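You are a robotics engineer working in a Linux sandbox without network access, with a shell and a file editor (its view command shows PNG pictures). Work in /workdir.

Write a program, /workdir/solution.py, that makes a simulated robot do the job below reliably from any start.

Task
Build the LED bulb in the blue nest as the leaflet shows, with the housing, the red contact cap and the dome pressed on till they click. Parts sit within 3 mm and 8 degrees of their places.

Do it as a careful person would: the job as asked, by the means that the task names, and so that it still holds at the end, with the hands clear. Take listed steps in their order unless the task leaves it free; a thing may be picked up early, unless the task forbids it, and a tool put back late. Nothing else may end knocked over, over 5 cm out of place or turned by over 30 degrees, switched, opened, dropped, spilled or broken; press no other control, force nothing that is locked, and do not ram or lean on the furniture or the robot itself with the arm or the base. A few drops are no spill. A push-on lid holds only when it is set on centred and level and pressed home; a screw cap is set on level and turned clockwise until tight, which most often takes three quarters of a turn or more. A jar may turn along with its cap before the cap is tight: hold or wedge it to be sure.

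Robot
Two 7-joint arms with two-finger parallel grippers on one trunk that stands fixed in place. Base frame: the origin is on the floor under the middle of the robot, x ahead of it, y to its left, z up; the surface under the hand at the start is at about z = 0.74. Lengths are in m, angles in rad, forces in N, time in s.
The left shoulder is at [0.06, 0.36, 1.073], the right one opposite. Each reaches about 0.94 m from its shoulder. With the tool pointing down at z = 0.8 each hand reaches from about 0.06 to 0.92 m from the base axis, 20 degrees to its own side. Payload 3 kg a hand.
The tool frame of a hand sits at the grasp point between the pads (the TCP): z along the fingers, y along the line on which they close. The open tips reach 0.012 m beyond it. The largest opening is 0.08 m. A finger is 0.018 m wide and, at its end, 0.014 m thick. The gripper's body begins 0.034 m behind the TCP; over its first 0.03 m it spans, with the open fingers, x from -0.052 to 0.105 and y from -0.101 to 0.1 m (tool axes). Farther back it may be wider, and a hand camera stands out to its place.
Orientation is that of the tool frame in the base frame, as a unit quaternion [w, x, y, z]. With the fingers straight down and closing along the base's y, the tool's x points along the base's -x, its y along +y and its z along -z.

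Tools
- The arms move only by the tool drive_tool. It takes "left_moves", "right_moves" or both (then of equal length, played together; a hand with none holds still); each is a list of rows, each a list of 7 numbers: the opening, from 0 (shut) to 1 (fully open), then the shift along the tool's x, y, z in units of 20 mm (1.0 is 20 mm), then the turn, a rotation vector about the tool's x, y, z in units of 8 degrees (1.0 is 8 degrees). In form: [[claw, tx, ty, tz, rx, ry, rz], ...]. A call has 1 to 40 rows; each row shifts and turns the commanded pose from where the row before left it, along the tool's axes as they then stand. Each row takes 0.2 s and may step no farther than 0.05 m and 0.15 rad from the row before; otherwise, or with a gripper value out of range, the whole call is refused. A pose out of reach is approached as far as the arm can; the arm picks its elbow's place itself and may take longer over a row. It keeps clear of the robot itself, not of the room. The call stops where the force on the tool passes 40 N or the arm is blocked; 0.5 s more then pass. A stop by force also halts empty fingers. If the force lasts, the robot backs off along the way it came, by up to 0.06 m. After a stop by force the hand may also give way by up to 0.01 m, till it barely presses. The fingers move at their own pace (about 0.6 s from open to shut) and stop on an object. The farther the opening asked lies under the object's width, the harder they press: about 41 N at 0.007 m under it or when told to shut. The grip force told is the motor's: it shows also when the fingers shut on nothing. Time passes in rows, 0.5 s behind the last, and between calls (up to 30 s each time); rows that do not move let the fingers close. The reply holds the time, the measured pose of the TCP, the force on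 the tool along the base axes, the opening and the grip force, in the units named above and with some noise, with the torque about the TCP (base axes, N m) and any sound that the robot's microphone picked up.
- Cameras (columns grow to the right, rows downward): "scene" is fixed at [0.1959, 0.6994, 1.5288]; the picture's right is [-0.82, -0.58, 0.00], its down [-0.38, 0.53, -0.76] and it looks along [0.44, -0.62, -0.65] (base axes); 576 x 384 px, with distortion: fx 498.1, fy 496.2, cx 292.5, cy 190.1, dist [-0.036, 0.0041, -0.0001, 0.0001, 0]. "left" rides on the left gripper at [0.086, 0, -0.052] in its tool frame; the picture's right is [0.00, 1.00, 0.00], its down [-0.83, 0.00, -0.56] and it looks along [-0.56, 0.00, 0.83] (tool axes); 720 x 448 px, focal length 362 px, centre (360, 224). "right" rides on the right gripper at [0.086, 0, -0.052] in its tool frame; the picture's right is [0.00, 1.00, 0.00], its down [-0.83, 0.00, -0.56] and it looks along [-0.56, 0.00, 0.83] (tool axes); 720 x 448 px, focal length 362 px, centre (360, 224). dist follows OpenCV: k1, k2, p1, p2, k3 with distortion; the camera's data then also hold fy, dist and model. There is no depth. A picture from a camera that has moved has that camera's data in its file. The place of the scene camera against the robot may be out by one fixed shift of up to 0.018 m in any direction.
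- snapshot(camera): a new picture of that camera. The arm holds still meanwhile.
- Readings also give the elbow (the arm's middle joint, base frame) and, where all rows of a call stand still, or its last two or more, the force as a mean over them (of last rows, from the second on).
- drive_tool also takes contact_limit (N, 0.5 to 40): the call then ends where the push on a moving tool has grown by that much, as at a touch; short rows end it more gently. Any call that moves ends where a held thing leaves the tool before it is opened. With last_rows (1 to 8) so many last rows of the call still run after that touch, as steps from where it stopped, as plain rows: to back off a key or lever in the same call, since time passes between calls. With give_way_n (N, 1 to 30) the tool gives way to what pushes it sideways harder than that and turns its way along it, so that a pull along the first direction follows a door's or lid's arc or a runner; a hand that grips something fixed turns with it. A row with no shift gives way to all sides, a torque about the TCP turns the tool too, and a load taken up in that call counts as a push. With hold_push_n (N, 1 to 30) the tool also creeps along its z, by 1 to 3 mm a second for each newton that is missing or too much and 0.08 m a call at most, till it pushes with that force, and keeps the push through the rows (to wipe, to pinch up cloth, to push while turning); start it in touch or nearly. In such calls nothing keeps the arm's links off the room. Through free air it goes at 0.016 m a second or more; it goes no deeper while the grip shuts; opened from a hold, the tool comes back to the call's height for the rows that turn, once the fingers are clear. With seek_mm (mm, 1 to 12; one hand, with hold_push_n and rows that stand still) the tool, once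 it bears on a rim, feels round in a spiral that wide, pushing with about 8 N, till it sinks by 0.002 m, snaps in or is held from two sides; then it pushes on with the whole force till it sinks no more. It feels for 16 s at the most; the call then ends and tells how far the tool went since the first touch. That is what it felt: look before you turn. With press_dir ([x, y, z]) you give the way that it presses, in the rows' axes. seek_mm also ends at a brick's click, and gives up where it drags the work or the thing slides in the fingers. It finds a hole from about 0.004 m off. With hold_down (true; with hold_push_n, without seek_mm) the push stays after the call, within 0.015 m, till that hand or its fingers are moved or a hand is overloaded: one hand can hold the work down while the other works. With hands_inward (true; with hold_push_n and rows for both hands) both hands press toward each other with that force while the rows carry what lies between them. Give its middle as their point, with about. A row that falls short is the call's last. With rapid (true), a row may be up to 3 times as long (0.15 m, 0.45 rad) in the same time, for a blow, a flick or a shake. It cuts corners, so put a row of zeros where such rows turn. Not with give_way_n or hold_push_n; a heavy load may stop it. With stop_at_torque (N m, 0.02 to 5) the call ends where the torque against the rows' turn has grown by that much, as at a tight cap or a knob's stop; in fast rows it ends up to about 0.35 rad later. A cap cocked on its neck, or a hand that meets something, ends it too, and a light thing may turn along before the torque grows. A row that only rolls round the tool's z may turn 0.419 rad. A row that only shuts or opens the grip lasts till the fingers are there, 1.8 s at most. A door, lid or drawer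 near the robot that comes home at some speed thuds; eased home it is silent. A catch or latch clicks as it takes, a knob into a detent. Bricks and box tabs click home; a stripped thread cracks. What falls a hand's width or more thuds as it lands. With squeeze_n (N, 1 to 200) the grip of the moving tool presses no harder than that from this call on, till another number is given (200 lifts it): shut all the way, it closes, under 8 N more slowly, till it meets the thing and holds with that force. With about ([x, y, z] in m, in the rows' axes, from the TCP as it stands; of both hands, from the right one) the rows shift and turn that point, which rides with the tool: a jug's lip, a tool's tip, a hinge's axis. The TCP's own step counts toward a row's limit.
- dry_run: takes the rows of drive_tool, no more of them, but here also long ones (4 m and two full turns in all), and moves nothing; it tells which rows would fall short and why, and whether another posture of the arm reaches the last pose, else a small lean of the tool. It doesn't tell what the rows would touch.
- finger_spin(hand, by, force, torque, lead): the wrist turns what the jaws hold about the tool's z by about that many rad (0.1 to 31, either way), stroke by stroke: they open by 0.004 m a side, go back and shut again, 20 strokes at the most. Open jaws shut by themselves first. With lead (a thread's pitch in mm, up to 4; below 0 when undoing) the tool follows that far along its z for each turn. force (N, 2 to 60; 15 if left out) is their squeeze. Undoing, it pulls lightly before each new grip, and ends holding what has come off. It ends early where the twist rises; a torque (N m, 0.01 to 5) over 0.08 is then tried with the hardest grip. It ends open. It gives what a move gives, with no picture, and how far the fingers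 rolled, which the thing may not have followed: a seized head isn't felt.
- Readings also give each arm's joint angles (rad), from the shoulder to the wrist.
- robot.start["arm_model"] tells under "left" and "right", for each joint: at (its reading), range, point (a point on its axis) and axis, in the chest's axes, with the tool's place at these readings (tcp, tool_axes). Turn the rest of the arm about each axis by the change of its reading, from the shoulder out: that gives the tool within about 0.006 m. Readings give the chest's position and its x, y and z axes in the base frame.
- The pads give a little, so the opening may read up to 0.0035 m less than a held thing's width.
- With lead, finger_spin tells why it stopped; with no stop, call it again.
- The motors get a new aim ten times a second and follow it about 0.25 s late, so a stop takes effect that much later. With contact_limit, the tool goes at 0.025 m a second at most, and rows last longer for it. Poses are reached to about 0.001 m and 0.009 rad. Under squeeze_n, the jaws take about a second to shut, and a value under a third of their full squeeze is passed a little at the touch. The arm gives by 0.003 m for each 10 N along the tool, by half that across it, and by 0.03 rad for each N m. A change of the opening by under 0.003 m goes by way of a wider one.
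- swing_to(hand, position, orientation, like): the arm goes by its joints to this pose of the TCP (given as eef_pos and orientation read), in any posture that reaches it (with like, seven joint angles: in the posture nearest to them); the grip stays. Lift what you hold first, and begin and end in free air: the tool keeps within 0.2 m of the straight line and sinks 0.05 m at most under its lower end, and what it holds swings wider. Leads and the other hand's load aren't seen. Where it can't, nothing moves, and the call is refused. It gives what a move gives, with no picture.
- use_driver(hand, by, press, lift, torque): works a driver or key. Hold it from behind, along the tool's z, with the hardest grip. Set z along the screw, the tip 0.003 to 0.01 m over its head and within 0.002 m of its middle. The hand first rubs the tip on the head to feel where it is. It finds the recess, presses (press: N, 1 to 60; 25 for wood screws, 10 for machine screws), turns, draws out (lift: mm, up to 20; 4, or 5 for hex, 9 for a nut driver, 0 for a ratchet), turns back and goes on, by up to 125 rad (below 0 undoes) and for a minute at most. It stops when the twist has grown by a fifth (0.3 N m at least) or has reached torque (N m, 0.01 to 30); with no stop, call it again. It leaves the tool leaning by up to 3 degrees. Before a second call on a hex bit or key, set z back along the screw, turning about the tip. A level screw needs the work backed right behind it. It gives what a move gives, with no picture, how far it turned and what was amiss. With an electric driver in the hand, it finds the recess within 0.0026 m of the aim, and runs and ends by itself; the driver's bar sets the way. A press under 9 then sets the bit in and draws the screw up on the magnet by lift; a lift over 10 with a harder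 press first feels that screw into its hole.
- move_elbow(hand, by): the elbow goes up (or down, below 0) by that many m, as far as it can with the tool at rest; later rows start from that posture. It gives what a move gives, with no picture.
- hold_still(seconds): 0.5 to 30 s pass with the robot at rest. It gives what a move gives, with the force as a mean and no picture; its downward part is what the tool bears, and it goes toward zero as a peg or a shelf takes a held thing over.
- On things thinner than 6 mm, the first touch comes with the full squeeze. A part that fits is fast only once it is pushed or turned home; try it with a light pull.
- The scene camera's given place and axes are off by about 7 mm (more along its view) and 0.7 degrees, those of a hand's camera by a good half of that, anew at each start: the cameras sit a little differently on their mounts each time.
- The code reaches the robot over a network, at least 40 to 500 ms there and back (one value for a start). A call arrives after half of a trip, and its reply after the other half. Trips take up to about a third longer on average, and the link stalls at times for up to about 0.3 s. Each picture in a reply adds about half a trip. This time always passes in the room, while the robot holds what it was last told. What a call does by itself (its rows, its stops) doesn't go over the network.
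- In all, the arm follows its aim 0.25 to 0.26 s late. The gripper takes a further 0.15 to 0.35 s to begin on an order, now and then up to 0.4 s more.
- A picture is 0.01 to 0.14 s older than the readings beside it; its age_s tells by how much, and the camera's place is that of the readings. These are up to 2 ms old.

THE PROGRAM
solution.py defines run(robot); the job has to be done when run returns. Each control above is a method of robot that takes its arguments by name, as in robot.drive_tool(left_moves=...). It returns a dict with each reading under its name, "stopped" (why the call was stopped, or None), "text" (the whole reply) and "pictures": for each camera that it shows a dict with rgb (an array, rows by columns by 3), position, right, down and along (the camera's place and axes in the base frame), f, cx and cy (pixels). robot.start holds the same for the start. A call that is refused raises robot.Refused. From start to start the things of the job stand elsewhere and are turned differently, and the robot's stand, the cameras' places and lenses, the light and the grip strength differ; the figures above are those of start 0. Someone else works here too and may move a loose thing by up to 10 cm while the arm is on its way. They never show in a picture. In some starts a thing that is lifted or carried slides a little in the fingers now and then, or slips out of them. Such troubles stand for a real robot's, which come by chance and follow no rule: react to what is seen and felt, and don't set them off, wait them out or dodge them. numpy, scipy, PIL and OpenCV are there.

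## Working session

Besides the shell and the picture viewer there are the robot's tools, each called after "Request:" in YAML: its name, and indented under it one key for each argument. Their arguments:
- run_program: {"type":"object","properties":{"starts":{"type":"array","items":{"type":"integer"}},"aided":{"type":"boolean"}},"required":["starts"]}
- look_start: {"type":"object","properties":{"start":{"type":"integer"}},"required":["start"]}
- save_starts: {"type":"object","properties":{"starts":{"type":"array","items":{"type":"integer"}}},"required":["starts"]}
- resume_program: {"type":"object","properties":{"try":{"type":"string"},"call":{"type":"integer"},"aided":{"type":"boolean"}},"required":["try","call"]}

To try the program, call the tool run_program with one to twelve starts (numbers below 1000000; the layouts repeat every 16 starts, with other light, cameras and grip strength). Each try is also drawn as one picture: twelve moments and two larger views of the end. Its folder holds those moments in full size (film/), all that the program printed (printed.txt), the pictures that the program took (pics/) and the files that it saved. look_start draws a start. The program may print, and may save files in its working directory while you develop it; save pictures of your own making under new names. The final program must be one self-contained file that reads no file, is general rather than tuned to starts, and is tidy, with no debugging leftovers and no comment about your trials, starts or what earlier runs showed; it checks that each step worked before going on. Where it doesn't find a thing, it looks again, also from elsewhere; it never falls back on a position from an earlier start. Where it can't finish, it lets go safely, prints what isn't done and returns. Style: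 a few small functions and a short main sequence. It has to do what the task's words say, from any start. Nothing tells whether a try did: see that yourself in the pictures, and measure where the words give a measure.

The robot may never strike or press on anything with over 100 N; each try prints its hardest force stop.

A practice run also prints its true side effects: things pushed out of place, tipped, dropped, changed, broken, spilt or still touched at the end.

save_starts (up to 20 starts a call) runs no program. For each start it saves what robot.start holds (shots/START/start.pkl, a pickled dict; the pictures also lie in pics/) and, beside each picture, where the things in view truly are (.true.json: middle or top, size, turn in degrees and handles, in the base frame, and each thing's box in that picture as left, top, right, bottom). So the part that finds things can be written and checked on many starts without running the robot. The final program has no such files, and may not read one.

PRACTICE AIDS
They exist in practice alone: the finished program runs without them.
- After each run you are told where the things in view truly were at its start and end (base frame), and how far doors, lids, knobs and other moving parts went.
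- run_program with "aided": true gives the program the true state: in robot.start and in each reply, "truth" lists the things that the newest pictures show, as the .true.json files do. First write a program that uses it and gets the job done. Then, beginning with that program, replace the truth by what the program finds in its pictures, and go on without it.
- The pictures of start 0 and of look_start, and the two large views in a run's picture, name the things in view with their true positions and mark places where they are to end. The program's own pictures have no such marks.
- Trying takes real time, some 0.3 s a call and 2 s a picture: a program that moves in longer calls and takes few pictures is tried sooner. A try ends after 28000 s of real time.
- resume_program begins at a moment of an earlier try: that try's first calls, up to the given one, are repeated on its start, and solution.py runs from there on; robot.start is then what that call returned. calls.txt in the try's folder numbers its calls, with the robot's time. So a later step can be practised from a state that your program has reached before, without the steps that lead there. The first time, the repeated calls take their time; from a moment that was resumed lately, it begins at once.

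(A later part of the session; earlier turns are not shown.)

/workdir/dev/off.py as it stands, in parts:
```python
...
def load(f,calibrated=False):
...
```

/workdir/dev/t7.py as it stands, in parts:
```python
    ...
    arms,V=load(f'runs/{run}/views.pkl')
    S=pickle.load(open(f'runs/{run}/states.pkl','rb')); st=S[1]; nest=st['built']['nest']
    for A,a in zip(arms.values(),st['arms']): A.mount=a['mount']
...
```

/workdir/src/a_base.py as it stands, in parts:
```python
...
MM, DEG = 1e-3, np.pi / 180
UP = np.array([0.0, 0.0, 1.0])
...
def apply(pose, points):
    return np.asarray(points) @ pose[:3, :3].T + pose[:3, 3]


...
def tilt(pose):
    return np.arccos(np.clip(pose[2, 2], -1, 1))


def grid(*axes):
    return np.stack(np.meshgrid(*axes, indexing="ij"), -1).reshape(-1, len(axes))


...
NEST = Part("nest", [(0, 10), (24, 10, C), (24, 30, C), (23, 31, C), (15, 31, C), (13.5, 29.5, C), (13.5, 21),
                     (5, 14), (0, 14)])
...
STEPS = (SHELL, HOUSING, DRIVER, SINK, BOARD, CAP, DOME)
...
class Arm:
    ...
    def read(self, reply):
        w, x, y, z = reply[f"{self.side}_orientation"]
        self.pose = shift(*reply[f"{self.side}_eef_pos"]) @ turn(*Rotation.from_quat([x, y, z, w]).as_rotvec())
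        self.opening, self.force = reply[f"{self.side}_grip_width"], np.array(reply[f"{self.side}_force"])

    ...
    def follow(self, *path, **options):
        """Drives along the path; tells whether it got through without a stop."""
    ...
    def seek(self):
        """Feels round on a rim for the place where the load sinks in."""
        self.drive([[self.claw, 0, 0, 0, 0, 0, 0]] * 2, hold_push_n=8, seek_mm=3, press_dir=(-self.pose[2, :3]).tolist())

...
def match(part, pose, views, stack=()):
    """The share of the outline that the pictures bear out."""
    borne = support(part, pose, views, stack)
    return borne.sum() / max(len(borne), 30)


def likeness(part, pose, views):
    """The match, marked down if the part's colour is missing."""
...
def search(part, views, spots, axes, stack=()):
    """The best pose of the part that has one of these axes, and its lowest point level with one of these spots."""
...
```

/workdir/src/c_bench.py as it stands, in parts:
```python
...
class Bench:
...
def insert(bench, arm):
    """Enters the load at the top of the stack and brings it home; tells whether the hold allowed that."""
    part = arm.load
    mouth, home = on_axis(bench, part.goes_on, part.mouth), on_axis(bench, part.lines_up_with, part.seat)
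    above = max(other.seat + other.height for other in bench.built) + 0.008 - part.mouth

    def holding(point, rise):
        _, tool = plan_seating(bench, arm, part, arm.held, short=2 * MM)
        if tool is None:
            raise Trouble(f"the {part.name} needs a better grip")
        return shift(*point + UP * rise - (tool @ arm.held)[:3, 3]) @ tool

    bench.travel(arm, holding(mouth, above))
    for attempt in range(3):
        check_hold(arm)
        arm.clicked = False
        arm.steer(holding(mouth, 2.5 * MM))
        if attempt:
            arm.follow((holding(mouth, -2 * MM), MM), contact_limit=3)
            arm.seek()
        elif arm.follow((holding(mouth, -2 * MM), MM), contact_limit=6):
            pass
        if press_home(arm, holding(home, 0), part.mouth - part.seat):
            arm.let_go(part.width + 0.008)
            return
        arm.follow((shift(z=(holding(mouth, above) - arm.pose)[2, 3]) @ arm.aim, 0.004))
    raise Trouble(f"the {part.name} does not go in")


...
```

```bash
cd /workdir; cat dev/t14.py dev/log.py dev/off.py dev/show.sh build.sh; ps aux | grep python | head; cat tmp/o1; echo; cat tmp/o2
```

```text
from off import *
import __main__
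CAL={**pickle.load(open('tmp/cal_a.pkl','rb')),**pickle.load(open('tmp/cal_b.pkl','rb'))}
class R:
    start=pickle.load(open('shots/1/start.pkl','rb'))
import off
plain=off.winners; seen=[]
def w(c,l): seen[:]=c; return plain(c,l)
off.winners=w
for arg in sys.argv[1:]:
    run,call=arg.split(':'); arms,V=load(f'runs/{run}/views.pkl')
    for s in arms: arms[s].mount=CAL[run,s][0]
    S=[v for v in V if v.tag=='survey' and v.log['call']>int(call)][:8]; T={t['name']:t for v in S for t in v.truth}
    b=Bench(R()); nest=b.built[NEST]=CAL[run,'left'][1]
    for n,p in NAMES.items():
        if n in T and norm(T[n]['centre'][:2]-nest[:2,3])<.005: b.built[p]=nest@shift(z=p.seat)
    b.survey_views=lambda o:S; t=time.process_time(); b.survey(); out=[]
    for n,p in NAMES.items():
        if p in b.built: continue
        c=[(s,norm(apply(q,p.middle)-T[n]['centre'])<.008 and abs(tilt(q)/DEG-T[n]['tilt'])<15) for s,pp,q in seen if pp is p]
        ok=p in b.loose and norm(apply(b.loose[p],p.middle)-T[n]['centre'])<.008 and abs(tilt(b.loose[p])/DEG-T[n]['tilt'])<15
        out.append(n.split()[-1]+('' if ok else ' WRONG')+' '+'/'.join(f'{s:.2f}'+('' if g else 'x') for s,g in c))
    print(arg,round(time.process_time()-t),'s',*out,sep=' | ',flush=True)


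# ---- development log
import pickle, time, traceback
np.set_printoptions(precision=1, suppress=True, linewidth=200)
VIEWS, STATES, LINES, STACK, TRUTH, COUNT = [], [], [], [], {}, [0, 0.0]
TRUE_NAME = {SHELL: 'screw shell', HOUSING: 'lamp housing', DRIVER: 'driver', SINK: 'heat sink', BOARD: 'diode board', CAP: 'contact cap', DOME: 'opal dome'}
BENCH = []
def say(*a):
    LINES.append(f'{COUNT[0]:4d} {COUNT[1]:6.1f} ' + ' ' * len(STACK) + ' '.join(str(x) for x in a))
def off_truth(part, pose):
    t = TRUTH.get(TRUE_NAME.get(part))
    s = f'{part.name} at {apply(pose, part.middle) * 1e3} tilt {tilt(pose) / DEG:.1f}'
    return s + (f' ERR {(apply(pose, part.middle) - t["centre"]) * 1e3} true tilt {t["tilt"]} age {COUNT[0] - t["call"]}' if t else '')
class Spy:
    def __init__(s, robot): s.r, s.start, s.Refused = robot, robot.start, robot.Refused
    def __getattr__(s, name):
        def call(**k):
            reply = getattr(s.r, name)(**k)
            COUNT[0] += 1; COUNT[1] = reply.get('clock', COUNT[1])
            if name == 'snapshot':
                for t in reply.get('truth') or []: TRUTH[t['name']] = dict(t, call=COUNT[0])
                s.last = reply
            elif name == 'dry_run':
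                if 'every row' not in reply['text']: say('.dry', reply['text'][:200].replace('\n', ' '))
            elif name == 'hold_still':
                if 'press_home' in STACK: say('.rest', np.array(reply['left_force']), np.array(reply['right_force']))
            else:
                side = 'left' if 'left_moves' in k or k.get('hand') == 'left' else 'right'
                rows = k.get(side + '_moves', [])
                heard = [l for l in reply['text'].splitlines() if l.startswith('heard')]
                if name == 'move_elbow': heard = [np.round(reply[side + '_joint angles'], 2).tolist()]
                if 'seek_mm' in k: heard += [l for l in reply['text'].splitlines() if not l.startswith(('left', 'right', 'chest', 'clock', 'heard', 'stopped'))]; k = dict(k, press_dir=0)
                say('.' + name[:5], side[0], len(rows), {a: b for a, b in k.items() if 'moves' not in a} or '', np.array(reply[side + '_eef_pos']) * 1e3,
                    'F', np.array(reply[side + '_force']), 'w', round(reply[side + '_grip_width'] * 1e3, 1), (reply['stopped'] or '').replace('the force on the tool changed by as much as was asked; the commanded pose now lies on the row\'s line, as far along as the tool got', 'TOUCH'), *heard)
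            return reply
        return call
def dev_look(self):
    self.read(self.robot.hold_still(seconds=0.5))
    reply = self.robot.snapshot(camera=self.side)
    pic = dict(reply['pictures'][self.side]); view = View(self, pic)
    pic['rgb'] = cv2.imencode('.png', pic['rgb'])[1]
    VIEWS.append(dict(tag='/'.join(STACK), call=COUNT[0], side=self.side, pose=self.pose, opening=self.opening, mount=self.mount, pic=pic, truth=reply.get('truth'),
                      load=self.load and self.load.name, held=self.held))
    say('.view', len(VIEWS) - 1)
    return view
Arm.look = dev_look
def state():
    b = BENCH[0]
    return dict(call=COUNT[0], fixtures=b.fixtures.astype(np.float32), loose={p.name: q for p, q in b.loose.items()}, built={p.name: q for p, q in b.built.items()},
                arms=[dict(mount=a.mount, aim=a.aim, claw=a.claw, load=a.load and a.load.name, held=a.held) for a in b.arms])
def traced(name, after=None, owner=None):
    inner = getattr(owner, name) if owner else globals()[name]
    def outer(*a, **k):
        if not BENCH and isinstance(a[0], Bench): BENCH.append(a[0])
        parts = [x.name for x in a if isinstance(x, Part)]
        if name in ('fit', 'survey'): STATES.append(state())
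        say(name, *parts); STACK.append(name + ''.join(':' + p for p in parts)); t = time.process_time()
        try:
            r = inner(*a, **k)
            if after: after(r, *a)
            if time.process_time() - t > 5: say(f'cpu {time.process_time() - t:.0f}')
            return r
        except Trouble as e:
            if not getattr(e, 'told', 0): say('TROUBLE', e)
            e.told = 1
            raise
        finally: STACK.pop()
    setattr(owner, name, outer) if owner else globals().__setitem__(name, outer)
def tell_grasp(g, b, part, q):
    h = inv(g.tool) @ q
    say(f'cost {g.cost:.1f} {g.arm.side} yaw {np.arctan2(-g.tool[0,1],g.tool[1,1])/DEG:.0f} skew {np.arctan2(h[0,2],-h[2,2])/DEG:.0f} roll {g.tool[2,1]/DEG:.0f} gap {(g.opening-part.width)*500:.0f} direct {g.over_nest is not None}')
def tell_held(arm):
    say('held', arm.held[:3, 3] * 1e3, 'axis', arm.held[:2, 2] / DEG, off_truth(arm.load, arm.pose @ arm.held))
def tell_stack(r, b, *a):
    for p, q in b.built.items(): say('built', off_truth(p, q))
traced('survey', lambda r, b, *a: [say(off_truth(p, q)) for p, q in b.loose.items()], Bench)
traced('calibrate', lambda r, b, *a: say('nest', b.built[NEST][:3, 3] * 1e3, *[(inv(CAMERA_MOUNT) @ a.mount)[:3, 3] * 1e3 for a in b.arms]), Bench)
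plain_confirm = confirm
def confirm(b, part, q, views):
    say(off_truth(part, q), 'match', [round(float(likeness(part, q, [v])), 2) for v in views]); plain_confirm(b, part, q, views)
traced('plan_grasp', tell_grasp)
traced('hemmed_in', lambda r, *a: LINES.pop() if not r else say('YES'))
traced('pick', lambda arm, *a: tell_held(arm))
traced('check_hold', lambda r, arm: tell_held(arm))
traced('check_stack', tell_stack)
for name in ('examine', 'set_down', 'insert', 'fit', 'press_home'): traced(name)
plain_run = run
def run(robot):
    try: (globals().get('dev_run') or plain_run)(Spy(robot))
    except Exception:
        say(traceback.format_exc()); print(traceback.format_exc()[-700:])
    finally:
        open('log.txt', 'w').write('\n'.join(LINES) + '\n')
        pickle.dump(VIEWS, open('views.pkl', 'wb')); pickle.dump(STATES, open('states.pkl', 'wb'))
"""offline helpers"""
import pickle,glob,sys,time,types,json
src=''.join(open(f).read() for f in sorted(glob.glob('/workdir/src/[a-z]_*.py')))
exec(compile(src,'src','exec'),globals())
np.set_printoptions(precision=2, suppress=True, linewidth=200)
class FakeArm:
    def __init__(s,side): s.side=side; s.sign=1 if side=='left' else -1; s.mount=CAMERA_MOUNT
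def load(f,calibrated=False):
    arms={s:FakeArm(s) for s in ('left','right')}; V=[]
    for l in pickle.load(open(f,'rb')):
        if isinstance(l,tuple):
            P=np.eye(4); P[:3,:3]=l[4]; P[:3,3]=l[3]; l=dict(tag=l[0],side=l[2],pose=P,opening=.08,pic=l[5],truth=None,mount=CAMERA_MOUNT)
        if l['pic']['rgb'].ndim<3: l['pic']['rgb']=cv2.imdecode(l['pic']['rgb'],1)
        A=arms[l['side']]; A.pose=l.get('after',l['pose']); A.opening=l['opening']
        v=View(A,l['pic']); v.tag=l['tag']; v.truth=l['truth']; v.rgb=l['pic']['rgb']; v.log=l; V.append(v)
        if calibrated: A.mount=l['mount']
    return arms,V
def overlay(v,part,pose,stack=(),size=300,half=None):
    pts,px,n=v.outline(part,inv(v.camera)@pose,stack)
    c=v.pixels(apply(pose,UP*part.height/2)); half=half or max(20,1.35*max(part.radius,part.height/2)*v.focal/norm(pose[:3,3]-v.camera[:3,3]))
    z=size/2/half; M=np.array([[-z,0,size/2+z*c[0]],[0,-z,size/2+z*c[1]]])
    t=cv2.warpAffine(v.rgb[:,:,::-1].copy(),M,(size,size),flags=cv2.INTER_CUBIC)
    if len(px):
        o,w=v.nearest_edges(px,n,1.5); s=w*np.exp(-(o/1.2)**4)
        for p,k in zip(px@M[:,:2].T+M[:,2],s): cv2.circle(t,(int(p[0]*16),int(p[1]*16)),14,(255,0,255) if k>.5 else (0,0,255),-1,cv2.LINE_AA,4)
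    return t
def sheet(tiles,cols,f='tmp/a.png'):
    tiles=list(tiles); tiles+= [tiles[0]*0]*(-len(tiles)%cols)
    cv2.imwrite(f,np.vstack([np.hstack(tiles[i:i+cols]) for i in range(0,len(tiles),cols)]))
DEBUG=True
NAMES={'screw shell':SHELL,'lamp housing':HOUSING,'driver':DRIVER,'heat sink':SINK,'diode board':BOARD,'contact cap':CAP,'opal dome':DOME}
#!/bin/bash
# show.sh run from to [all]
f=runs/$1/log.txt
awk -v a=${2:-0} -v b=${3:-9999} '$1>=a && $1<=b' $f | if [ -n "$4" ]; then cat; else grep -v '\.view\|\.drive.* w [0-9.]* $\|cpu \| built \|confirmed [a-z ]*$\|check_hold$\|plan_grasp\|hemmed_in\|  pick \|examine'; fi | sed -E 's/^ *([0-9]+) +[0-9.]+ +/\1 /; s/ +/ /g; s/\[ /[/g; s/ \]/]/g; s/.contact_limit.: //; s/ \((left|right) hand\)://; s/true tilt/tt/; s/\.drive/./' | cut -c1-190
#!/bin/bash
cd /workdir
if [ "$1" = final ]; then cat src/[a-z]_*.py > solution.py; else cat src/[a-z]_*.py dev/log.py $@ > solution.py; fi
python -c "import solution" && wc -l solution.py
agent     2221  0.0  0.0   4320  2648 ?        S    18:46   0:00 grep python
014_start10:0 | 264 | s | shell 0.82 | housing 0.80 | driver 0.72/-0.14x/0.72/0.03x | sink 0.73/0.69x/0.75/0.36x | board 0.05x/0.90 | cap 0.82 | dome 0.94
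014_start1:146 | 220 | s | sink 0.73/0.54x/0.73/0.54x | board 0.51x/0.73/0.52x/0.74 | cap 0.75 | dome 0.94

014_start1:0 | 159 | s | shell 0.51x/0.17x/0.80 | housing 0.83 | driver 0.74/-0.03x/0.74/-0.00x | sink 0.82 | board 0.00x/0.80 | cap 0.78 | dome 0.95
014_start3:0 | 102 | s | shell 0.87 | housing 0.80 | driver 0.76 | sink 0.63x/0.63x/0.80 | board 0.15x/0.86 | cap 0.84 | dome 0.94
014_start4:0 | 162 | s | shell 0.90 | housing 0.83 | driver 0.81 | sink 0.75/0.63x/0.75/0.40x | board 0.61x/0.76 | cap 0.85 | dome 0.87
014_start14:0 | 105 | s | shell 0.84 | housing 0.84 | driver 0.74/0.11x/0.74/0.02x | sink 0.87 | board 0.00x/0.93 | cap 0.88 | dome 0.00x/0.96
```

```bash
cd /workdir; python - <<'E'
p='src/c_bench.py'; s=open(p).read()
s=s.replace('''        if attempt:
            arm.follow((holding(mouth, -2 * MM), MM), contact_limit=3)
            arm.seek()
        elif arm.follow((holding(mouth, -2 * MM), MM), contact_limit=6):
            pass
''','''        arm.follow((holding(mouth, -2 * MM), MM), contact_limit=3 if attempt else 6)
        if attempt:
            arm.seek()
''').replace('''"""Enters the load at the top of the stack and brings it home; tells whether the hold allowed that."""''','''"""Enters the load at the top of the stack, brings it home and lets go."""''')
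open(p,'w').write(s)
E
kill -- -$(cat /tmp/bash_jobs.1000/94aea0880f9b/pid); ./build.sh; cat tmp/o1 tmp/o2 | tail -n 3
```

```text
1202 solution.py
014_start3:0 | 102 | s | shell 0.87 | housing 0.80 | driver 0.76 | sink 0.63x/0.63x/0.80 | board 0.15x/0.86 | cap 0.84 | dome 0.94
014_start4:0 | 162 | s | shell 0.90 | housing 0.83 | driver 0.81 | sink 0.75/0.63x/0.75/0.40x | board 0.61x/0.76 | cap 0.85 | dome 0.87
014_start14:0 | 105 | s | shell 0.84 | housing 0.84 | driver 0.74/0.11x/0.74/0.02x | sink 0.87 | board 0.00x/0.93 | cap 0.88 | dome 0.00x/0.96
```

Request:
run_program:
  starts: [10,12]
  aided: true

```text
start 10: the program ran to its end; ended at 468 s after 237 calls; force stops 0; side effects: none; picture: runs/016_start10/film.png
truly, at the start (base frame, m): screw shell middle [0.77, 0.161, 0.753], turned -46.0 degrees; driver middle [0.777, 0.113, 0.774], turned 56.0 degrees; heat sink middle [0.616, -0.109, 0.755], turned -142.0 degrees; diode board middle [0.594, -0.288, 0.759], turned -76.0 degrees; lamp housing middle [0.519, 0.122, 0.764], turned -10.0 degrees; contact cap middle [0.734, -0.282, 0.745], turned 27.0 degrees; opal dome middle [0.475, -0.377, 0.761], turned 82.0 degrees; pegged parts holder middle [0.601, -0.317, 0.75], turned -76.0 degrees; drilled parts holder middle [0.577, 0.124, 0.749], turned -69.0 degrees
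truly, at the end (base frame, m): screw shell middle [0.64, -0.05, 0.767], turned -45.0 degrees; driver middle [0.64, -0.05, 0.807], turned 36.0 degrees; heat sink middle [0.64, -0.05, 0.822], turned 174.0 degrees; lamp housing middle [0.64, -0.05, 0.795], turned -15.0 degrees; contact cap middle [0.64, -0.05, 0.841], turned 56.0 degrees; opal dome middle [0.64, -0.05, 0.834], turned 110.0 degrees; pegged parts holder middle [0.601, -0.317, 0.75], turned -76.0 degrees

start 12: the program ran to its end; ended at 653 s after 287 calls; force stops 0; side effects: none; picture: runs/016_start12/film.png
truly, at the start (base frame, m): screw shell middle [0.661, -0.116, 0.753], turned -13.0 degrees; driver middle [0.626, -0.068, 0.774], turned -53.0 degrees; heat sink middle [0.847, -0.023, 0.748], turned 66.0 degrees; diode board middle [0.802, -0.293, 0.759], turned -72.0 degrees; lamp housing middle [0.597, 0.23, 0.764], turned -158.0 degrees; contact cap middle [0.745, -0.004, 0.755], turned -62.0 degrees; opal dome middle [0.631, -0.179, 0.761], turned 92.0 degrees; drilled parts holder middle [0.74, 0.16, 0.749], turned -90.0 degrees
truly, at the end (base frame, m): screw shell middle [0.74, -0.05, 0.767], turned 32.0 degrees; driver middle [0.74, -0.05, 0.807], turned -59.0 degrees; heat sink middle [0.5, 0.0, 0.748], turned -56.0 degrees; diode board middle [0.739, -0.049, 0.818], turned -48.0 degrees; lamp housing middle [0.74, -0.05, 0.795], turned -175.0 degrees; contact cap middle [0.548, 0.098, 0.745], turned -79.0 degrees; opal dome middle [0.631, -0.179, 0.761], turned 92.0 degrees
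Trying again: the heat sink has slipped out of the fingers.
Trying again: there is no way to grip the diode board.
Trying again: there is no way to grip the diode board.
Trying again: there is no way to grip the diode board.
Trying again: there is no way to grip the diode board.
Trying again: there is no way to grip the diode board.
Trying again: there is no way to grip the diode board.
Trying again: there is no way to grip the diode board.
Not done: diode board, contact cap, dome not built in.
```

```bash
cd /workdir; dev/show.sh 016_start10
```

```text
0 survey
2 .move_ r 0 {'hand': 'right', 'by': 0.1} [470.5 -439.3 1049.9] F [-0.4 -0.2 0.9] w 79.7 [-0.01, -0.43, -0.23, 2.59, 0.07, 0.87, -1.04]
16 .move_ l 0 {'hand': 'left', 'by': 0.1} [468.9 439.7 1049.8] F [0.3 -0.1 0.3] w 80.0 [-0.05, -0.43, -0.18, 2.59, 0.09, 0.88, -1.06]
28 calibrate
42 .move_ r 0 {'hand': 'right', 'by': 0.1} [470.1 -440.3 1049.4] F [-0.3 -0.5 -0.8] w 79.7 [0.14, -0.45, -0.38, 2.59, -0.01, 0.87, -0.98]
54 nest [640. -50.2 740.3] [3.9 -2.1 2.6] [-3.4 -1. -3.4]
54 dome at [475.4 -377.2 762.6] tilt 2.8 ERR [0.4 -0.2 1.6] tt 0 age 0
54 diode board at [593.9 -288.6 760.3] tilt 0.2 ERR [-0.1 -0.6 1.3] tt 0 age 0
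54 contact cap at [734.7 -282.6 747.] tilt 3.4 ERR [0.7 -0.6 2.] tt 0 age 0
54 screw shell at [770. 161. 754.7] tilt 0.5 ERR [0. 0. 1.7] tt 0 age 0
54 heat sink at [616. -109.7 755.5] tilt 20.4 ERR [-0. -0.7 0.5] tt 21 age 0
54 housing at [519.9 121.8 764.] tilt 1.0 ERR [0.9 -0.2 0.] tt 0 age 0
54 driver at [776.7 112.4 775.3] tilt 0.2 ERR [-0.3 -0.6 1.3] tt 0 age 0
54 fit screw shell
57 screw shell at [769.9 161.1 754.4] tilt 0.7 ERR [-0.1 0.1 1.4] tt 0 age 0 match [0.99]
58 cost 1.3 left yaw -45 skew -0 roll 0 gap 8 direct True
61 screw shell at [769.7 161. 754.3] tilt 0.0 ERR [-0.3 0. 1.3] tt 0 age 0 match [0.93]
64 held [-0.8 0. 31.] axis [0.1 0.] screw shell at [769.8 161.2 753.3] tilt 0.0 ERR [-0.2 0.2 0.3] tt 0 age 3
64 insert
67 held [-0.5 0. 30.] axis [-0.5 0.] screw shell at [639.4 -50.2 793.1] tilt 0.4 ERR [-0.6 -0.2 1.1] tt 0 age 0
69 press_home
70 . l 12 {6} [639.1 -49.7 791.7] F [0.2 0. 1.1] w 25.2 stopped in row 5 TOUCH
71 .rest [-0.8 0.4 -0.2] [-0.6 0.5 0.2]
73 . l 11 {6} [639. -49.1 785.2] F [-0.2 -0.2 1.] w 25.2 stopped in row 10 TOUCH
75 check_stack screw shell
81 fit housing
84 housing at [519.7 121.9 764.8] tilt 0.3 ERR [0.7 -0.1 0.8] tt 0 age 0 match [0.85]
85 cost 1.0 left yaw -30 skew -0 roll 0 gap 8 direct True
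88 housing at [519.7 121.5 764.6] tilt 0.1 ERR [0.7 -0.5 0.6] tt 0 age 0 match [0.81]
91 held [-0.7 0. 40.5] axis [-0.1 0.] housing at [519.8 121.7 764.4] tilt 0.1 ERR [0.8 -0.3 0.4] tt 0 age 3
91 insert
94 held [-0.4 0. 40.] axis [0.1 0.] housing at [638.8 -50.3 813.7] tilt 0.4 ERR [-0.2 -0.3 0.7] tt 0 age 0
96 press_home
97 . l 11 {6} [640.4 -50.1 811.9] F [0.7 0.3 1.7] w 52.2 stopped in row 11 TOUCH heard: snap
99 check_stack housing
105 fit driver
108 driver at [775.3 112.2 777.8] tilt 1.4 ERR [-1.7 -0.8 3.8] tt 0 age 0 match [0.83]
109 cost 1.3 left yaw -15 skew -0 roll 0 gap 8 direct True
112 driver at [777. 112.5 775.] tilt 0.0 ERR [0. -0.5 1.] tt 0 age 0 match [0.8]
115 held [-0.1 0. 60.6] axis [0.1 0.] driver at [776.9 111.9 774.3] tilt 0.1 ERR [-0.1 -1.1 0.3] tt 0 age 3
115 insert
118 held [0.2 0. 60.] axis [-1.9 0.] driver at [640.7 -49.8 862.8] tilt 1.8 ERR [0.7 -0.8 0.8] tt 0 age 0
122 press_home
123 . l 21 {6} [639. -49.2 834.2] F [0.2 -0.9 0.8] w 7.6 stopped in row 21 TOUCH
125 check_stack driver
131 fit heat sink
133 .move_ l 0 {'hand': 'left', 'by': 0.1} [470. 440.2 1051.] F [-0.6 0.1 -0.1] w 16.3 [0.17, -0.45, -0.39, 2.58, -0.04, 0.88, -0.96]
139 heat sink at [615.9 -109.5 755.9] tilt 21.3 ERR [-0.1 -0.5 0.9] tt 21 age 0 match [0.88, 0.91]
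140 cost 1.2 right yaw 75 skew 0 roll 5 gap 8 direct True
143 heat sink at [615.8 -109.7 756.] tilt 21.3 ERR [-0.2 -0.7 1.] tt 21 age 0 match [0.81]
146 held [-0.2 0. 19.] axis [0. 0.] heat sink at [615.9 -109.7 755.9] tilt 21.3 ERR [-0.1 -0.7 0.9] tt 21 age 3
146 insert
149 held [-0.6 0. 19.3] axis [0.5 0.] heat sink at [641.1 -49.6 857.9] tilt 0.5 ERR [0.1 0.4 -0.1] tt 1 age 0
151 press_home
152 . r 30 {6} [640. -50.2 832.6] F [-0.2 0. 1.9] w 42.3 stopped in row 30 TOUCH
154 check_stack heat sink
160 fit diode board
163 diode board at [593.7 -287.6 760.3] tilt 0.2 ERR [-0.3 0.4 1.3] tt 0 age 0 match [0.85]
164 cost 0.0 right yaw 15 skew -0 roll 0 gap 8 direct True
167 diode board at [593.1 -288. 760.4] tilt 0.0 ERR [-0.9 0. 1.4] tt 0 age 0 match [0.87]
170 held [0.2 0. 14.9] axis [-0.1 0.] diode board at [593. -287.9 759.7] tilt 0.0 ERR [-1. 0.1 0.7] tt 0 age 3
170 insert
173 held [-0. 0. 14.2] axis [0.3 0.] diode board at [639.3 -50.6 853.5] tilt 0.3 ERR [-0.7 -0.6 1.5] tt 0 age 0
177 press_home
178 . r 5 {6} [640. -50.4 841.2] F [0.4 -0.3 0.1] w 18.5 stopped in row 5 TOUCH
180 check_stack diode board
186 fit contact cap
189 contact cap at [734.6 -282. 746.1] tilt 1.9 ERR [0.6 -0. 1.1] tt 0 age 0 match [0.97]
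190 cost 0.0 right yaw -0 skew -0 roll 0 gap 8 direct True
193 contact cap at [734.4 -282.2 746.] tilt 0.0 ERR [0.4 -0.2 1.] tt 0 age 0 match [0.97]
196 held [-0.1 0. 14.2] axis [-0.5 0.] contact cap at [734.4 -281.8 745.8] tilt 0.2 ERR [0.4 0.2 0.8] tt 0 age 3
196 insert
199 held [-0.6 0. 13.4] axis [-0.4 0.] contact cap at [637.4 -50.6 856.6] tilt 0.3 ERR [0.4 0.4 -0.4] tt 1 age 0
201 press_home
202 . r 8 {6} [638.6 -50. 848.9] F [0.6 -0.6 1.8] w 17.0 stopped in row 8 TOUCH heard: snap
204 check_stack contact cap
210 fit dome
213 dome at [475.1 -376.9 760.9] tilt 1.2 ERR [0.1 0.1 -0.1] tt 0 age 0 match [0.92]
214 cost 0.0 right yaw -0 skew -0 roll 0 gap 8 direct True
217 dome at [475. -376.8 761.2] tilt 0.0 ERR [-0. 0.2 0.2] tt 0 age 0 match [1.0]
220 held [-0.1 0. 13.6] axis [-0.2 0.] dome at [475. -376.5 761.2] tilt 0.5 ERR [-0. 0.5 0.2] tt 0 age 3
220 insert
223 held [0.5 0. 13.] axis [-0.7 0.] dome at [638.3 -51.5 877.7] tilt 0.2 ERR [-0.7 -0.5 0.7] tt 0 age 0
226 press_home
227 . r 8 {6} [640.5 -50. 826.9] F [-0.2 0.6 1.5] w 53.4 stopped in row 8 TOUCH heard: snap
229 check_stack dome
237 .move_ r 0 {'hand': 'right', 'by': 0.1} [470.3 -441. 1048.2] F [0.7 0.9 -0.8] w 62.8 [-0.26, -0.41, 0.02, 2.58, 0.21, 0.89, -1.16]
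```

```bash
cd /workdir; dev/show.sh 016_start12 0 225
```

```text
0 survey
2 .move_ r 0 {'hand': 'right', 'by': 0.1} [469.4 -440.4 1050.7] F [1.2 -0.4 0.4] w 80.1 [0.15, -0.45, -0.38, 2.59, -0.02, 0.88, -0.98]
16 .move_ l 0 {'hand': 'left', 'by': 0.1} [469.3 439.4 1049.5] F [-0.5 -0.1 -0.3] w 79.8 [0.09, -0.44, -0.33, 2.59, 0.02, 0.88, -1.0]
28 calibrate
42 .move_ r 0 {'hand': 'right', 'by': 0.1} [469.8 -440.4 1048.4] F [0.1 -0.5 -0.2] w 80.1 [0.19, -0.45, -0.43, 2.59, -0.04, 0.88, -0.96]
54 nest [739.9 -49.9 740.3] [-4.3 -0.4 -3.3] [0.8 0.5 8.7]
54 dome at [631.3 -178.6 761.1] tilt 0.7 ERR [0.3 0.4 0.1] tt 0 age 0
54 screw shell at [661.4 -115.7 753.5] tilt 0.3 ERR [0.4 0.3 0.5] tt 0 age 0
54 diode board at [802.1 -292.7 759.8] tilt 0.3 ERR [0.1 0.3 0.8] tt 0 age 0
54 heat sink at [846.7 -23.7 748.9] tilt 0.3 ERR [-0.3 -0.7 0.9] tt 0 age 0
54 driver at [626.5 -68. 774.7] tilt 0.0 ERR [0.5 0. 0.7] tt 0 age 0
54 contact cap at [745. -4.3 756.3] tilt 1.2 ERR [-0. -0.3 1.3] tt 0 age 0
54 housing at [597.2 229.5 764.3] tilt 0.3 ERR [0.2 -0.5 0.3] tt 0 age 0
54 YES
54 pick heat sink
56 .move_ l 0 {'hand': 'left', 'by': 0.1} [471.1 438.4 1049.9] F [0.3 0.6 0.8] w 79.8 [0.19, -0.46, -0.42, 2.59, -0.04, 0.87, -0.96]
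59 heat sink at [847.3 -23.5 748.1] tilt 0.3 ERR [0.3 -0.5 0.1] tt 0 age 0 match [0.84]
60 cost 18.7 right yaw 165 skew 30 roll 0 gap 8 direct True
63 heat sink at [846.6 -23.5 748.2] tilt 0.0 ERR [-0.4 -0.5 0.2] tt 0 age 0 match [0.93]
66 held [-5.9 0. 18.1] axis [28.6 0.] heat sink at [846.6 -23.8 748.8] tilt 0.2 ERR [-0.4 -0.8 0.8] tt 0 age 3
66 set_down
70 YES
70 pick contact cap
73 contact cap at [745.7 -4.5 754.9] tilt 0.9 ERR [0.7 -0.5 -0.1] tt 0 age 0 match [0.94]
74 cost 2.5 right yaw 60 skew -0 roll 0 gap 8 direct True
77 contact cap at [744.9 -4.5 755.9] tilt 0.0 ERR [-0.1 -0.5 0.9] tt 0 age 0 match [0.88]
80 held [0.2 0. 14.3] axis [-0.3 0.] contact cap at [744.6 -4.4 755.8] tilt 0.1 ERR [-0.4 -0.4 0.8] tt 0 age 3
80 set_down
84 fit screw shell
87 screw shell at [661.5 -115.7 753.] tilt 0.2 ERR [0.5 0.3 -0.] tt 0 age 0 match [0.98]
88 cost 0.4 right yaw -15 skew -0 roll 0 gap 8 direct True
91 screw shell at [661.5 -115.6 752.9] tilt 0.0 ERR [0.5 0.4 -0.1] tt 0 age 0 match [0.96]
94 held [-0. 0. 31.] axis [-0.1 0.] screw shell at [661.3 -116.2 753.3] tilt 0.0 ERR [0.3 -0.2 0.3] tt 0 age 3
94 insert
97 held [0.4 0. 31.1] axis [-0.4 0.] screw shell at [739.7 -49.4 792.] tilt 0.4 ERR [-0.3 -0.4 0.] tt 1 age 0
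101 press_home
102 . r 11 {6} [739.8 -50.2 785.6] F [-0.7 -0.1 1.1] w 25.5 stopped in row 11 TOUCH
104 check_stack screw shell
110 fit housing
112 .move_ r 0 {'hand': 'right', 'by': 0.1} [470.9 -441.4 1049.7] F [-0.4 -0.7 0.2] w 34.0 [-0.12, -0.41, -0.13, 2.58, 0.13, 0.89, -1.1]
115 housing at [597.3 229.7 763.8] tilt 0.3 ERR [0.3 -0.3 -0.2] tt 0 age 0 match [0.84]
116 cost 3.5 left yaw -15 skew -10 roll 0 gap 8 direct True
119 housing at [597.3 229.5 763.8] tilt 0.0 ERR [0.3 -0.5 -0.2] tt 0 age 0 match [0.87]
122 held [6.8 0. 41.] axis [-9.8 0.] housing at [597.3 229.7 764.4] tilt 0.0 ERR [0.3 -0.3 0.4] tt 0 age 3
122 insert
125 held [6.4 0. 41.5] axis [-9.7 0.] housing at [741.5 -49.7 812.9] tilt 0.4 ERR [0.5 -0.7 -0.1] tt 0 age 0
129 press_home
130 . l 11 {6} [739.2 -49.5 812.9] F [2. 0.1 4.5] w 51.5 heard: snap
132 check_stack housing
138 fit driver
140 .move_ l 0 {'hand': 'left', 'by': 0.1} [469.6 440.6 1050.9] F [-0.2 0.7 0.] w 60.9 [0.04, -0.44, -0.27, 2.59, 0.04, 0.88, -1.03]
143 driver at [626. -67.5 775.] tilt 0.8 ERR [0. 0.5 1.] tt 0 age 0 match [0.78]
144 cost 0.0 right yaw 30 skew -0 roll 0 gap 8 direct True
147 driver at [626.6 -67.9 773.8] tilt 0.0 ERR [0.6 0.1 -0.2] tt 0 age 0 match [0.86]
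150 held [0.1 0. 60.6] axis [-0.1 0.] driver at [626.8 -68.1 774.3] tilt 0.1 ERR [0.8 -0.1 0.3] tt 0 age 3
150 insert
153 held [-0.7 0. 61.8] axis [-1. 0.] driver at [741.3 -49.2 860.5] tilt 0.9 ERR [1.3 0.8 -0.5] tt 0 age 0
157 press_home
160 check_stack driver
166 fit heat sink
169 heat sink at [500.3 -0.4 748.1] tilt 0.3 ERR [0.3 0.6 0.1] tt 0 age 0 match [0.86]
170 cost 0.0 right yaw 45 skew -0 roll 0 gap 8 direct True
173 heat sink at [499.8 -0.4 748.3] tilt 0.0 ERR [-0.2 0.6 0.3] tt 0 age 0 match [0.94]
176 held [0. 0. 19.6] axis [-0.1 0.] heat sink at [500.1 -0.7 748.8] tilt 0.2 ERR [0.1 0.3 0.8] tt 0 age 3
176 insert
177 . r 20 [500.4 -0.8 830.6] F [0.6 -1. 0.] w 0.0 stopped in row 8 the held thing left the tool; the commanded pose is now the measured one
177 TROUBLE the heat sink has slipped out of the fingers
177 check_stack heat sink
183 fit diode board
186 diode board at [802.2 -292.6 759.5] tilt 0.2 ERR [0.2 0.4 0.5] tt 0 age 0 match [0.85]
187 cost 0.0 right yaw -0 skew -0 roll 0 gap 8 direct True
190 diode board at [802.2 -292.5 759.7] tilt 0.0 ERR [0.2 0.5 0.7] tt 0 age 0 match [0.88]
193 held [-0.2 0. 15.] axis [0.1 0.] diode board at [802.2 -292.5 759.7] tilt 0.3 ERR [0.2 0.5 0.7] tt 0 age 3
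193 insert
196 held [0. 0. 15.] axis [0.1 0.] diode board at [737.6 -49.9 855.1] tilt 0.3 ERR [-0.4 0.1 0.1] tt 0 age 0
198 press_home
201 check_stack diode board
207 fit diode board
213 diode board at [738.6 -49. 817.9] tilt 0.3 ERR [-0.4 -0. -0.1] tt 0 age 0 match [0.77, 0.79]
213 TROUBLE there is no way to grip the diode board
213 check_stack diode board
219 fit diode board
225 diode board at [738.6 -49.3 818.] tilt 0.3 ERR [-0.4 -0.3 -0.] tt 0 age 0 match [0.77, 0.8]
225 TROUBLE there is no way to grip the diode board
225 check_stack diode board
```

```bash
cd /workdir; dev/show.sh 016_start12 176 207 all | grep -v '\.view' | cut -c1-150 | head -50; grep -h "built" runs/016_start10/log.txt | tail -8 | cut -c1-140
```

```text
176 . r 1 [500.1 -0.7 759.9] F [-0.1 0.8 -0.7] w 42.3 
176 held [0. 0. 19.6] axis [-0.1 0.] heat sink at [500.1 -0.7 748.8] tilt 0.2 ERR [0.1 0.3 0.8] tt 0 age 3
176 insert
177 . r 20 [500.4 -0.8 830.6] F [0.6 -1. 0.] w 0.0 stopped in row 8 the held thing left the tool; the commanded pose is now the measured one
177 TROUBLE the heat sink has slipped out of the fingers
177 check_stack heat sink
178 . r 13 [735.7 -49.3 910.] F [-0.5 0. -0.4] w 0.0 
181 . r 12 [738.6 -52.4 909.9] F [-0.7 0.6 -0.6] w 0.0 
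183 built nest at [739.9 -49.9 755.8] tilt 0.0
183 built screw shell at [740.4 -50. 767.3] tilt 0.3 ERR [0.4 -0. 0.3] tt 0 age 0
183 built housing at [740.4 -49.7 795.4] tilt 0.7 ERR [0.4 0.3 0.4] tt 0 age 0
183 built driver at [740. -49.8 807.3] tilt 0.5 ERR [0. 0.2 0.3] tt 0 age 0
183 built heat sink at [738.6 -49.6 821.8] tilt 5.4 ERR [238.6 -49.6 73.8] tt 0 age 0
183 fit diode board
183 pick diode board
183 examine diode board
184 . r 17 [798.9 -290.8 840.1] F [-1.2 0.3 0.1] w 0.0 
186 diode board at [802.2 -292.6 759.5] tilt 0.2 ERR [0.2 0.4 0.5] tt 0 age 0 match [0.85]
186 plan_grasp diode board
187 cost 0.0 right yaw -0 skew -0 roll 0 gap 8 direct True
188 . r 7 [802.3 -292.5 800.5] F [0.1 -0.4 -0.9] w 36.0 
190 diode board at [802.2 -292.5 759.7] tilt 0.0 ERR [0.2 0.5 0.7] tt 0 age 0 match [0.88]
191 . r 7 {4} [801.6 -292.7 777.3] F [-0.2 0.3 -0.3] w 36.0 
192 . r 4 {4} [802. -292.3 769.9] F [0.5 0.3 -0.7] w 36.0 
193 . r 1 [802.1 -292.6 770.3] F [-0.5 0.1 0.7] w 18.3 
193 held [-0.2 0. 15.] axis [0.1 0.] diode board at [802.2 -292.5 759.7] tilt 0.3 ERR [0.2 0.5 0.7] tt 0 age 3
193 insert
194 . r 19 [737.6 -49.8 865.6] F [0. 0.3 -0.1] w 18.3 
194 check_hold
196 held [0. 0. 15.] axis [0.1 0.] diode board at [737.6 -49.9 855.1] tilt 0.3 ERR [-0.4 0.1 0.1] tt 0 age 0
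197 . r 5 {5} [738. -49.8 848.4] F [1.1 -0.4 -0.6] w 18.3 
198 . r 5 {6} [738.4 -49.7 843.4] F [0. 0.3 1.1] w 18.3 
198 press_home
199 . r 6 {6} [738.5 -49.7 837.6] F [-0.7 -0.1 0.2] w 18.3 
200 . r 1 [738.4 -49.4 837.7] F [0.3 -0.9 -0.5] w 28.3 
201 . r 3 [738.2 -49.5 848.4] F [-0.5 -0.1 -0.6] w 28.3 
201 check_stack diode board
202 . r 8 [737.2 -48.7 916.2] F [0. -0.1 -0.4] w 28.3 
205 . r 12 [738.7 -53.6 916.1] F [-0.8 0.1 0.1] w 28.3 
207 built nest at [739.9 -49.9 755.8] tilt 0.0
207 built screw shell at [740.4 -50. 767.3] tilt 0.3 ERR [0.4 -0. 0.3] tt 0 age 0
207 built housing at [740.4 -49.7 795.4] tilt 0.7 ERR [0.4 0.3 0.4] tt 0 age 0
207 built driver at [740. -49.8 807.3] tilt 0.5 ERR [0. 0.2 0.3] tt 0 age 0
207 built heat sink at [738.6 -49.6 821.8] tilt 5.4 ERR [238.6 -49.6 73.8] tt 0 age 0
207 fit diode board
207 pick diode board
207 examine diode board
 235  462.3   built nest at [640.  -50.2 755.8] tilt 0.0
 235  462.3   built screw shell at [640.4 -50.1 767.3] tilt 0.1 ERR [ 0.4 -0.1  0.3] true tilt 0 age 0
 235  462.3   built housing at [640.6 -49.9 795.4] tilt 1.2 ERR [0.6 0.1 0.4] true tilt 0 age 0
 235  462.3   built driver at [640.4 -50.2 807.3] tilt 1.5 ERR [ 0.4 -0.2  0.3] true tilt 0 age 0
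 235  462.3   built heat sink at [639.4 -50.  821.8] tilt 0.5 ERR [-0.6  0.  -0.2] true tilt 0 age 0
 235  462.3   built diode board at [639.2 -50.4 830.8] tilt 0.9 ERR [-0.8 -0.4 -0.2] true tilt 0 age 0
 235  462.3   built contact cap at [639.6 -49.5 840.8] tilt 1.3 ERR [-0.4  0.5 -0.2] true tilt 0 age 0
 235  462.3   built dome at [640.6 -50.  834.1] tilt 1.6 ERR [0.6 0.  0.1] true tilt 0 age 0
```

```bash
cd /workdir; cat > dev/t15.py <<'E'
from off import *
for run in sys.argv[1:]:
    arms,V=load(f'runs/{run}/views.pkl',True)
    C=[v for v in V if 'check_stack' in v.tag]
    nest=[s for s in pickle.load(open(f'runs/{run}/states.pkl','rb')) if 'nest' in s['built']][0]['built']['nest']
    for a,b in zip(C[::2],C[1::2]):
        T={t['name']:t for v in (a,b) for t in v.truth}
        name=a.tag.split('check_stack:')[-1]; k=[p.name for p in STEPS].index(name); out=[]
        for j in (k,k+1):
            if j>6: continue
            part=STEPS[j]; stack=(NEST,*STEPS[:j]); views=[a,b]
            near = np.arange(-0.004, 0.005, 0.002)
            spots = apply(nest, grid(near, near, np.arange(part.seat, part.mouth + 0.003, 0.002)))
            pose = search(part, views, spots, [UP], stack)
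            error = apply(inv(nest) @ pose, part.middle) - part.middle - UP * part.seat
            out.append(f'{part.name[-6:]:6} m {match(part,pose,views,stack):.2f} l {likeness(part,pose,views):.2f} e {error[0]*1e3:4.1f} {error[1]*1e3:4.1f} {error[2]*1e3:4.1f} t {tilt(pose)/DEG:4.1f}')
        print(run[-7:],a.log['call'],*out,sep=' | ',flush=True)
E
(python dev/t15.py 016_start10 014_start0 014_start3 > tmp/o1 &  python dev/t15.py 016_start12 014_start4 014_start5 > tmp/o2; wait); cat tmp/o1 tmp/o2 | sort -t'|' -k3,3 | cut -d'|' -f1,3,4
```

```text
start12 |  board m 0.54 l 0.52 e -2.8 -2.0 -4.2 t 10.6 | ct cap m 0.36 l 0.06 e -4.9 -4.0 -1.8 t 14.5
start12 |  board m 0.54 l 0.52 e -2.9 -1.8 -4.9 t 11.0 | ct cap m 0.36 l 0.06 e -7.3 -2.5 -0.5 t  4.6
start12 |  board m 0.55 l 0.52 e -2.6 -2.0 -4.4 t 10.5 | ct cap m 0.34 l 0.04 e -6.7 -3.5 -0.9 t 13.8
start12 |  board m 0.55 l 0.53 e -2.8 -2.0 -4.8 t 10.8 | ct cap m 0.33 l 0.03 e -6.4 -3.3  0.4 t  9.0
start12 |  board m 0.56 l 0.53 e -2.5 -1.9 -4.6 t 10.3 | ct cap m 0.36 l 0.06 e -7.1 -3.4 -1.1 t  2.9
start12 |  board m 0.56 l 0.53 e -2.7 -1.7 -5.0 t 10.6 | ct cap m 0.34 l 0.04 e -6.7 -3.4 -0.7 t 10.8
start12 |  board m 0.57 l 0.54 e -2.7 -1.7 -4.6 t 10.6 | ct cap m 0.37 l 0.07 e -6.2 -3.3 -0.7 t  4.9
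_start4 |  board m 0.79 l 0.75 e -0.8  0.1  0.5 t  0.4 | ct cap m 0.41 l 0.11 e -4.7 -1.8 -1.6 t  8.3
start10 |  board m 0.85 l 0.81 e -0.9 -0.2  0.5 t  0.9 | ct cap m 0.45 l 0.15 e -2.3 -4.4 -1.8 t  9.4
_start5 |  board m 0.88 l 0.85 e  0.1 -0.3  1.0 t  0.6 | ct cap m 0.42 l 0.12 e -0.7 -4.2 -1.6 t  5.1
_start0 |  board m 0.89 l 0.86 e  0.3 -0.4  0.9 t  0.4 | ct cap m 0.50 l 0.20 e -0.3 -4.9 -1.3 t  2.3
_start3 |  board m 0.89 l 0.86 e  0.4 -1.0  0.8 t  0.9 | ct cap m 0.39 l 0.09 e  0.4 -1.2 -1.5 t 10.9
_start0 |  shell m 0.73 l 0.63 e -0.9 -1.0  0.3 t  3.7 | ousing m 0.07 l 0.08 e -3.1 -0.7 -1.8 t  5.7
_start5 |  shell m 0.92 l 0.83 e -0.0 -0.4 -0.1 t  0.3 | ousing m 0.06 l 0.06 e  0.8 -1.4 19.0 t  5.8
_start3 |  shell m 0.93 l 0.81 e -0.3 -0.6  0.3 t  0.7 | ousing m 0.06 l 0.08 e -3.6 -0.0 10.5 t  2.8
start10 |  shell m 0.93 l 0.82 e  0.4  0.1  0.8 t  0.1 | ousing m 0.07 l 0.08 e -7.0  2.9 14.6 t  5.6
_start4 |  shell m 0.95 l 0.84 e -1.1  0.4  0.4 t  0.5 | ousing m 0.06 l 0.07 e  0.1  1.0 15.7 t  7.9
start12 |  shell m 0.96 l 0.83 e  0.5 -0.1 -0.6 t  0.3 | ousing m 0.06 l 0.09 e -2.0 -2.6  8.7 t  2.5
_start3 | ct cap m 0.86 l 0.86 e  0.2 -0.3  0.8 t  0.9 | dome   m 0.30 l 0.30 e -1.2 -4.0  1.1 t  5.5
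start10 | ct cap m 0.88 l 0.88 e -0.5  0.7  1.3 t  1.3 | dome   m 0.29 l 0.29 e  0.3  5.2 -3.7 t  9.6
_start5 | ct cap m 0.90 l 0.90 e  0.1  0.8  0.8 t  0.8 | dome   m 0.35 l 0.35 e -2.2 -3.5 -6.0 t 13.3
_start0 | ct cap m 0.91 l 0.91 e -0.4  0.1  1.1 t  0.6 | dome   m 0.33 l 0.33 e -0.3 -0.1  1.8 t  1.1
_start4 | ct cap m 0.94 l 0.94 e -0.9 -0.2  1.1 t  0.2 | dome   m 0.35 l 0.35 e -1.1  0.4 -6.5 t  2.5
_start4 | dome   m 0.68 l 0.68 e  0.4  0.0  0.6 t  2.8
_start5 | dome   m 0.72 l 0.72 e  0.2  0.2  1.4 t  3.7
start10 | dome   m 0.75 l 0.75 e  0.6  0.2  0.3 t  1.6
_start3 | dome   m 0.79 l 0.79 e -1.3  0.7  0.9 t  1.9
_start0 | dome   m 0.82 l 0.82 e -0.0 -0.3  0.6 t  2.8
_start0 | driver m 0.62 l 0.21 e -0.4 -0.8  0.8 t  0.3 | t sink m 0.54 l 0.48 e -2.1  3.1 -1.1 t  2.8
start10 | driver m 0.66 l 0.25 e  0.4 -0.0  1.2 t  1.5 | t sink m 0.60 l 0.55 e -0.8  2.4 -3.1 t  2.9
start12 | driver m 0.67 l 0.26 e  0.1  0.1 -0.1 t  0.5 | t sink m 0.60 l 0.55 e -0.2 -0.3 -4.5 t  7.3
_start3 | driver m 0.69 l 0.26 e  0.0 -0.6  1.0 t  0.4 | t sink m 0.58 l 0.53 e -2.0  0.8 -3.2 t  8.2
_start5 | driver m 0.70 l 0.30 e  0.5  0.3  0.5 t  0.9 | t sink m 0.62 l 0.56 e -1.5  1.6 -3.9 t  6.6
_start4 | driver m 0.74 l 0.33 e -0.7  0.4  1.1 t  0.8 | t sink m 0.63 l 0.59 e -2.3  1.2 -3.1 t  7.5
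_start4 | ousing m 0.82 l 0.82 e -0.6 -0.0  0.2 t  0.9 | driver m 0.34 l -0.01 e -0.1 -0.2 -3.5 t  1.8
_start0 | ousing m 0.83 l 0.83 e -0.3 -0.5  0.3 t  0.8 | driver m 0.25 l -0.09 e  1.4 -1.1 -3.8 t  8.3
start12 | ousing m 0.84 l 0.84 e -0.3 -0.1 -0.1 t  0.4 | driver m 0.32 l -0.03 e  0.7 -0.7 -4.2 t  5.2
start10 | ousing m 0.85 l 0.85 e  0.3  0.1  0.6 t  0.5 | driver m 0.28 l -0.06 e  1.6 -1.0 -4.2 t  8.4
_start3 | ousing m 0.86 l 0.86 e  0.0  0.1  0.3 t  0.5 | driver m 0.26 l -0.07 e  1.0  1.2 -4.7 t  7.4
_start5 | ousing m 0.88 l 0.88 e -0.0  0.4  0.2 t  0.5 | driver m 0.29 l -0.06 e  0.4 -0.5 -4.0 t  3.6
start12 | t sink m 0.62 l 0.55 e -1.3  0.4 -4.2 t  5.4 |  board m 0.47 l 0.44 e -2.6 -1.2 -4.7 t  9.6
_start4 | t sink m 0.74 l 0.65 e -0.6 -1.1  0.4 t  1.1 |  board m 0.41 l 0.40 e -2.4 -1.4  0.8 t  5.0
start10 | t sink m 0.82 l 0.72 e -0.6  0.2  0.4 t  0.5 |  board m 0.41 l 0.39 e -2.6 -2.5  0.2 t 10.9
_start0 | t sink m 0.85 l 0.75 e -0.3 -0.5  0.8 t  0.5 |  board m 0.43 l 0.42 e -3.1 -2.0  0.5 t 10.4
_start3 | t sink m 0.86 l 0.74 e -0.1 -0.5  0.8 t  0.3 |  board m 0.41 l 0.39 e -3.2 -3.3  0.3 t 13.9
_start5 | t sink m 0.93 l 0.80 e  0.6  0.3  0.3 t  0.0 |  board m 0.41 l 0.40 e -0.6  1.1  0.3 t  3.9
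```

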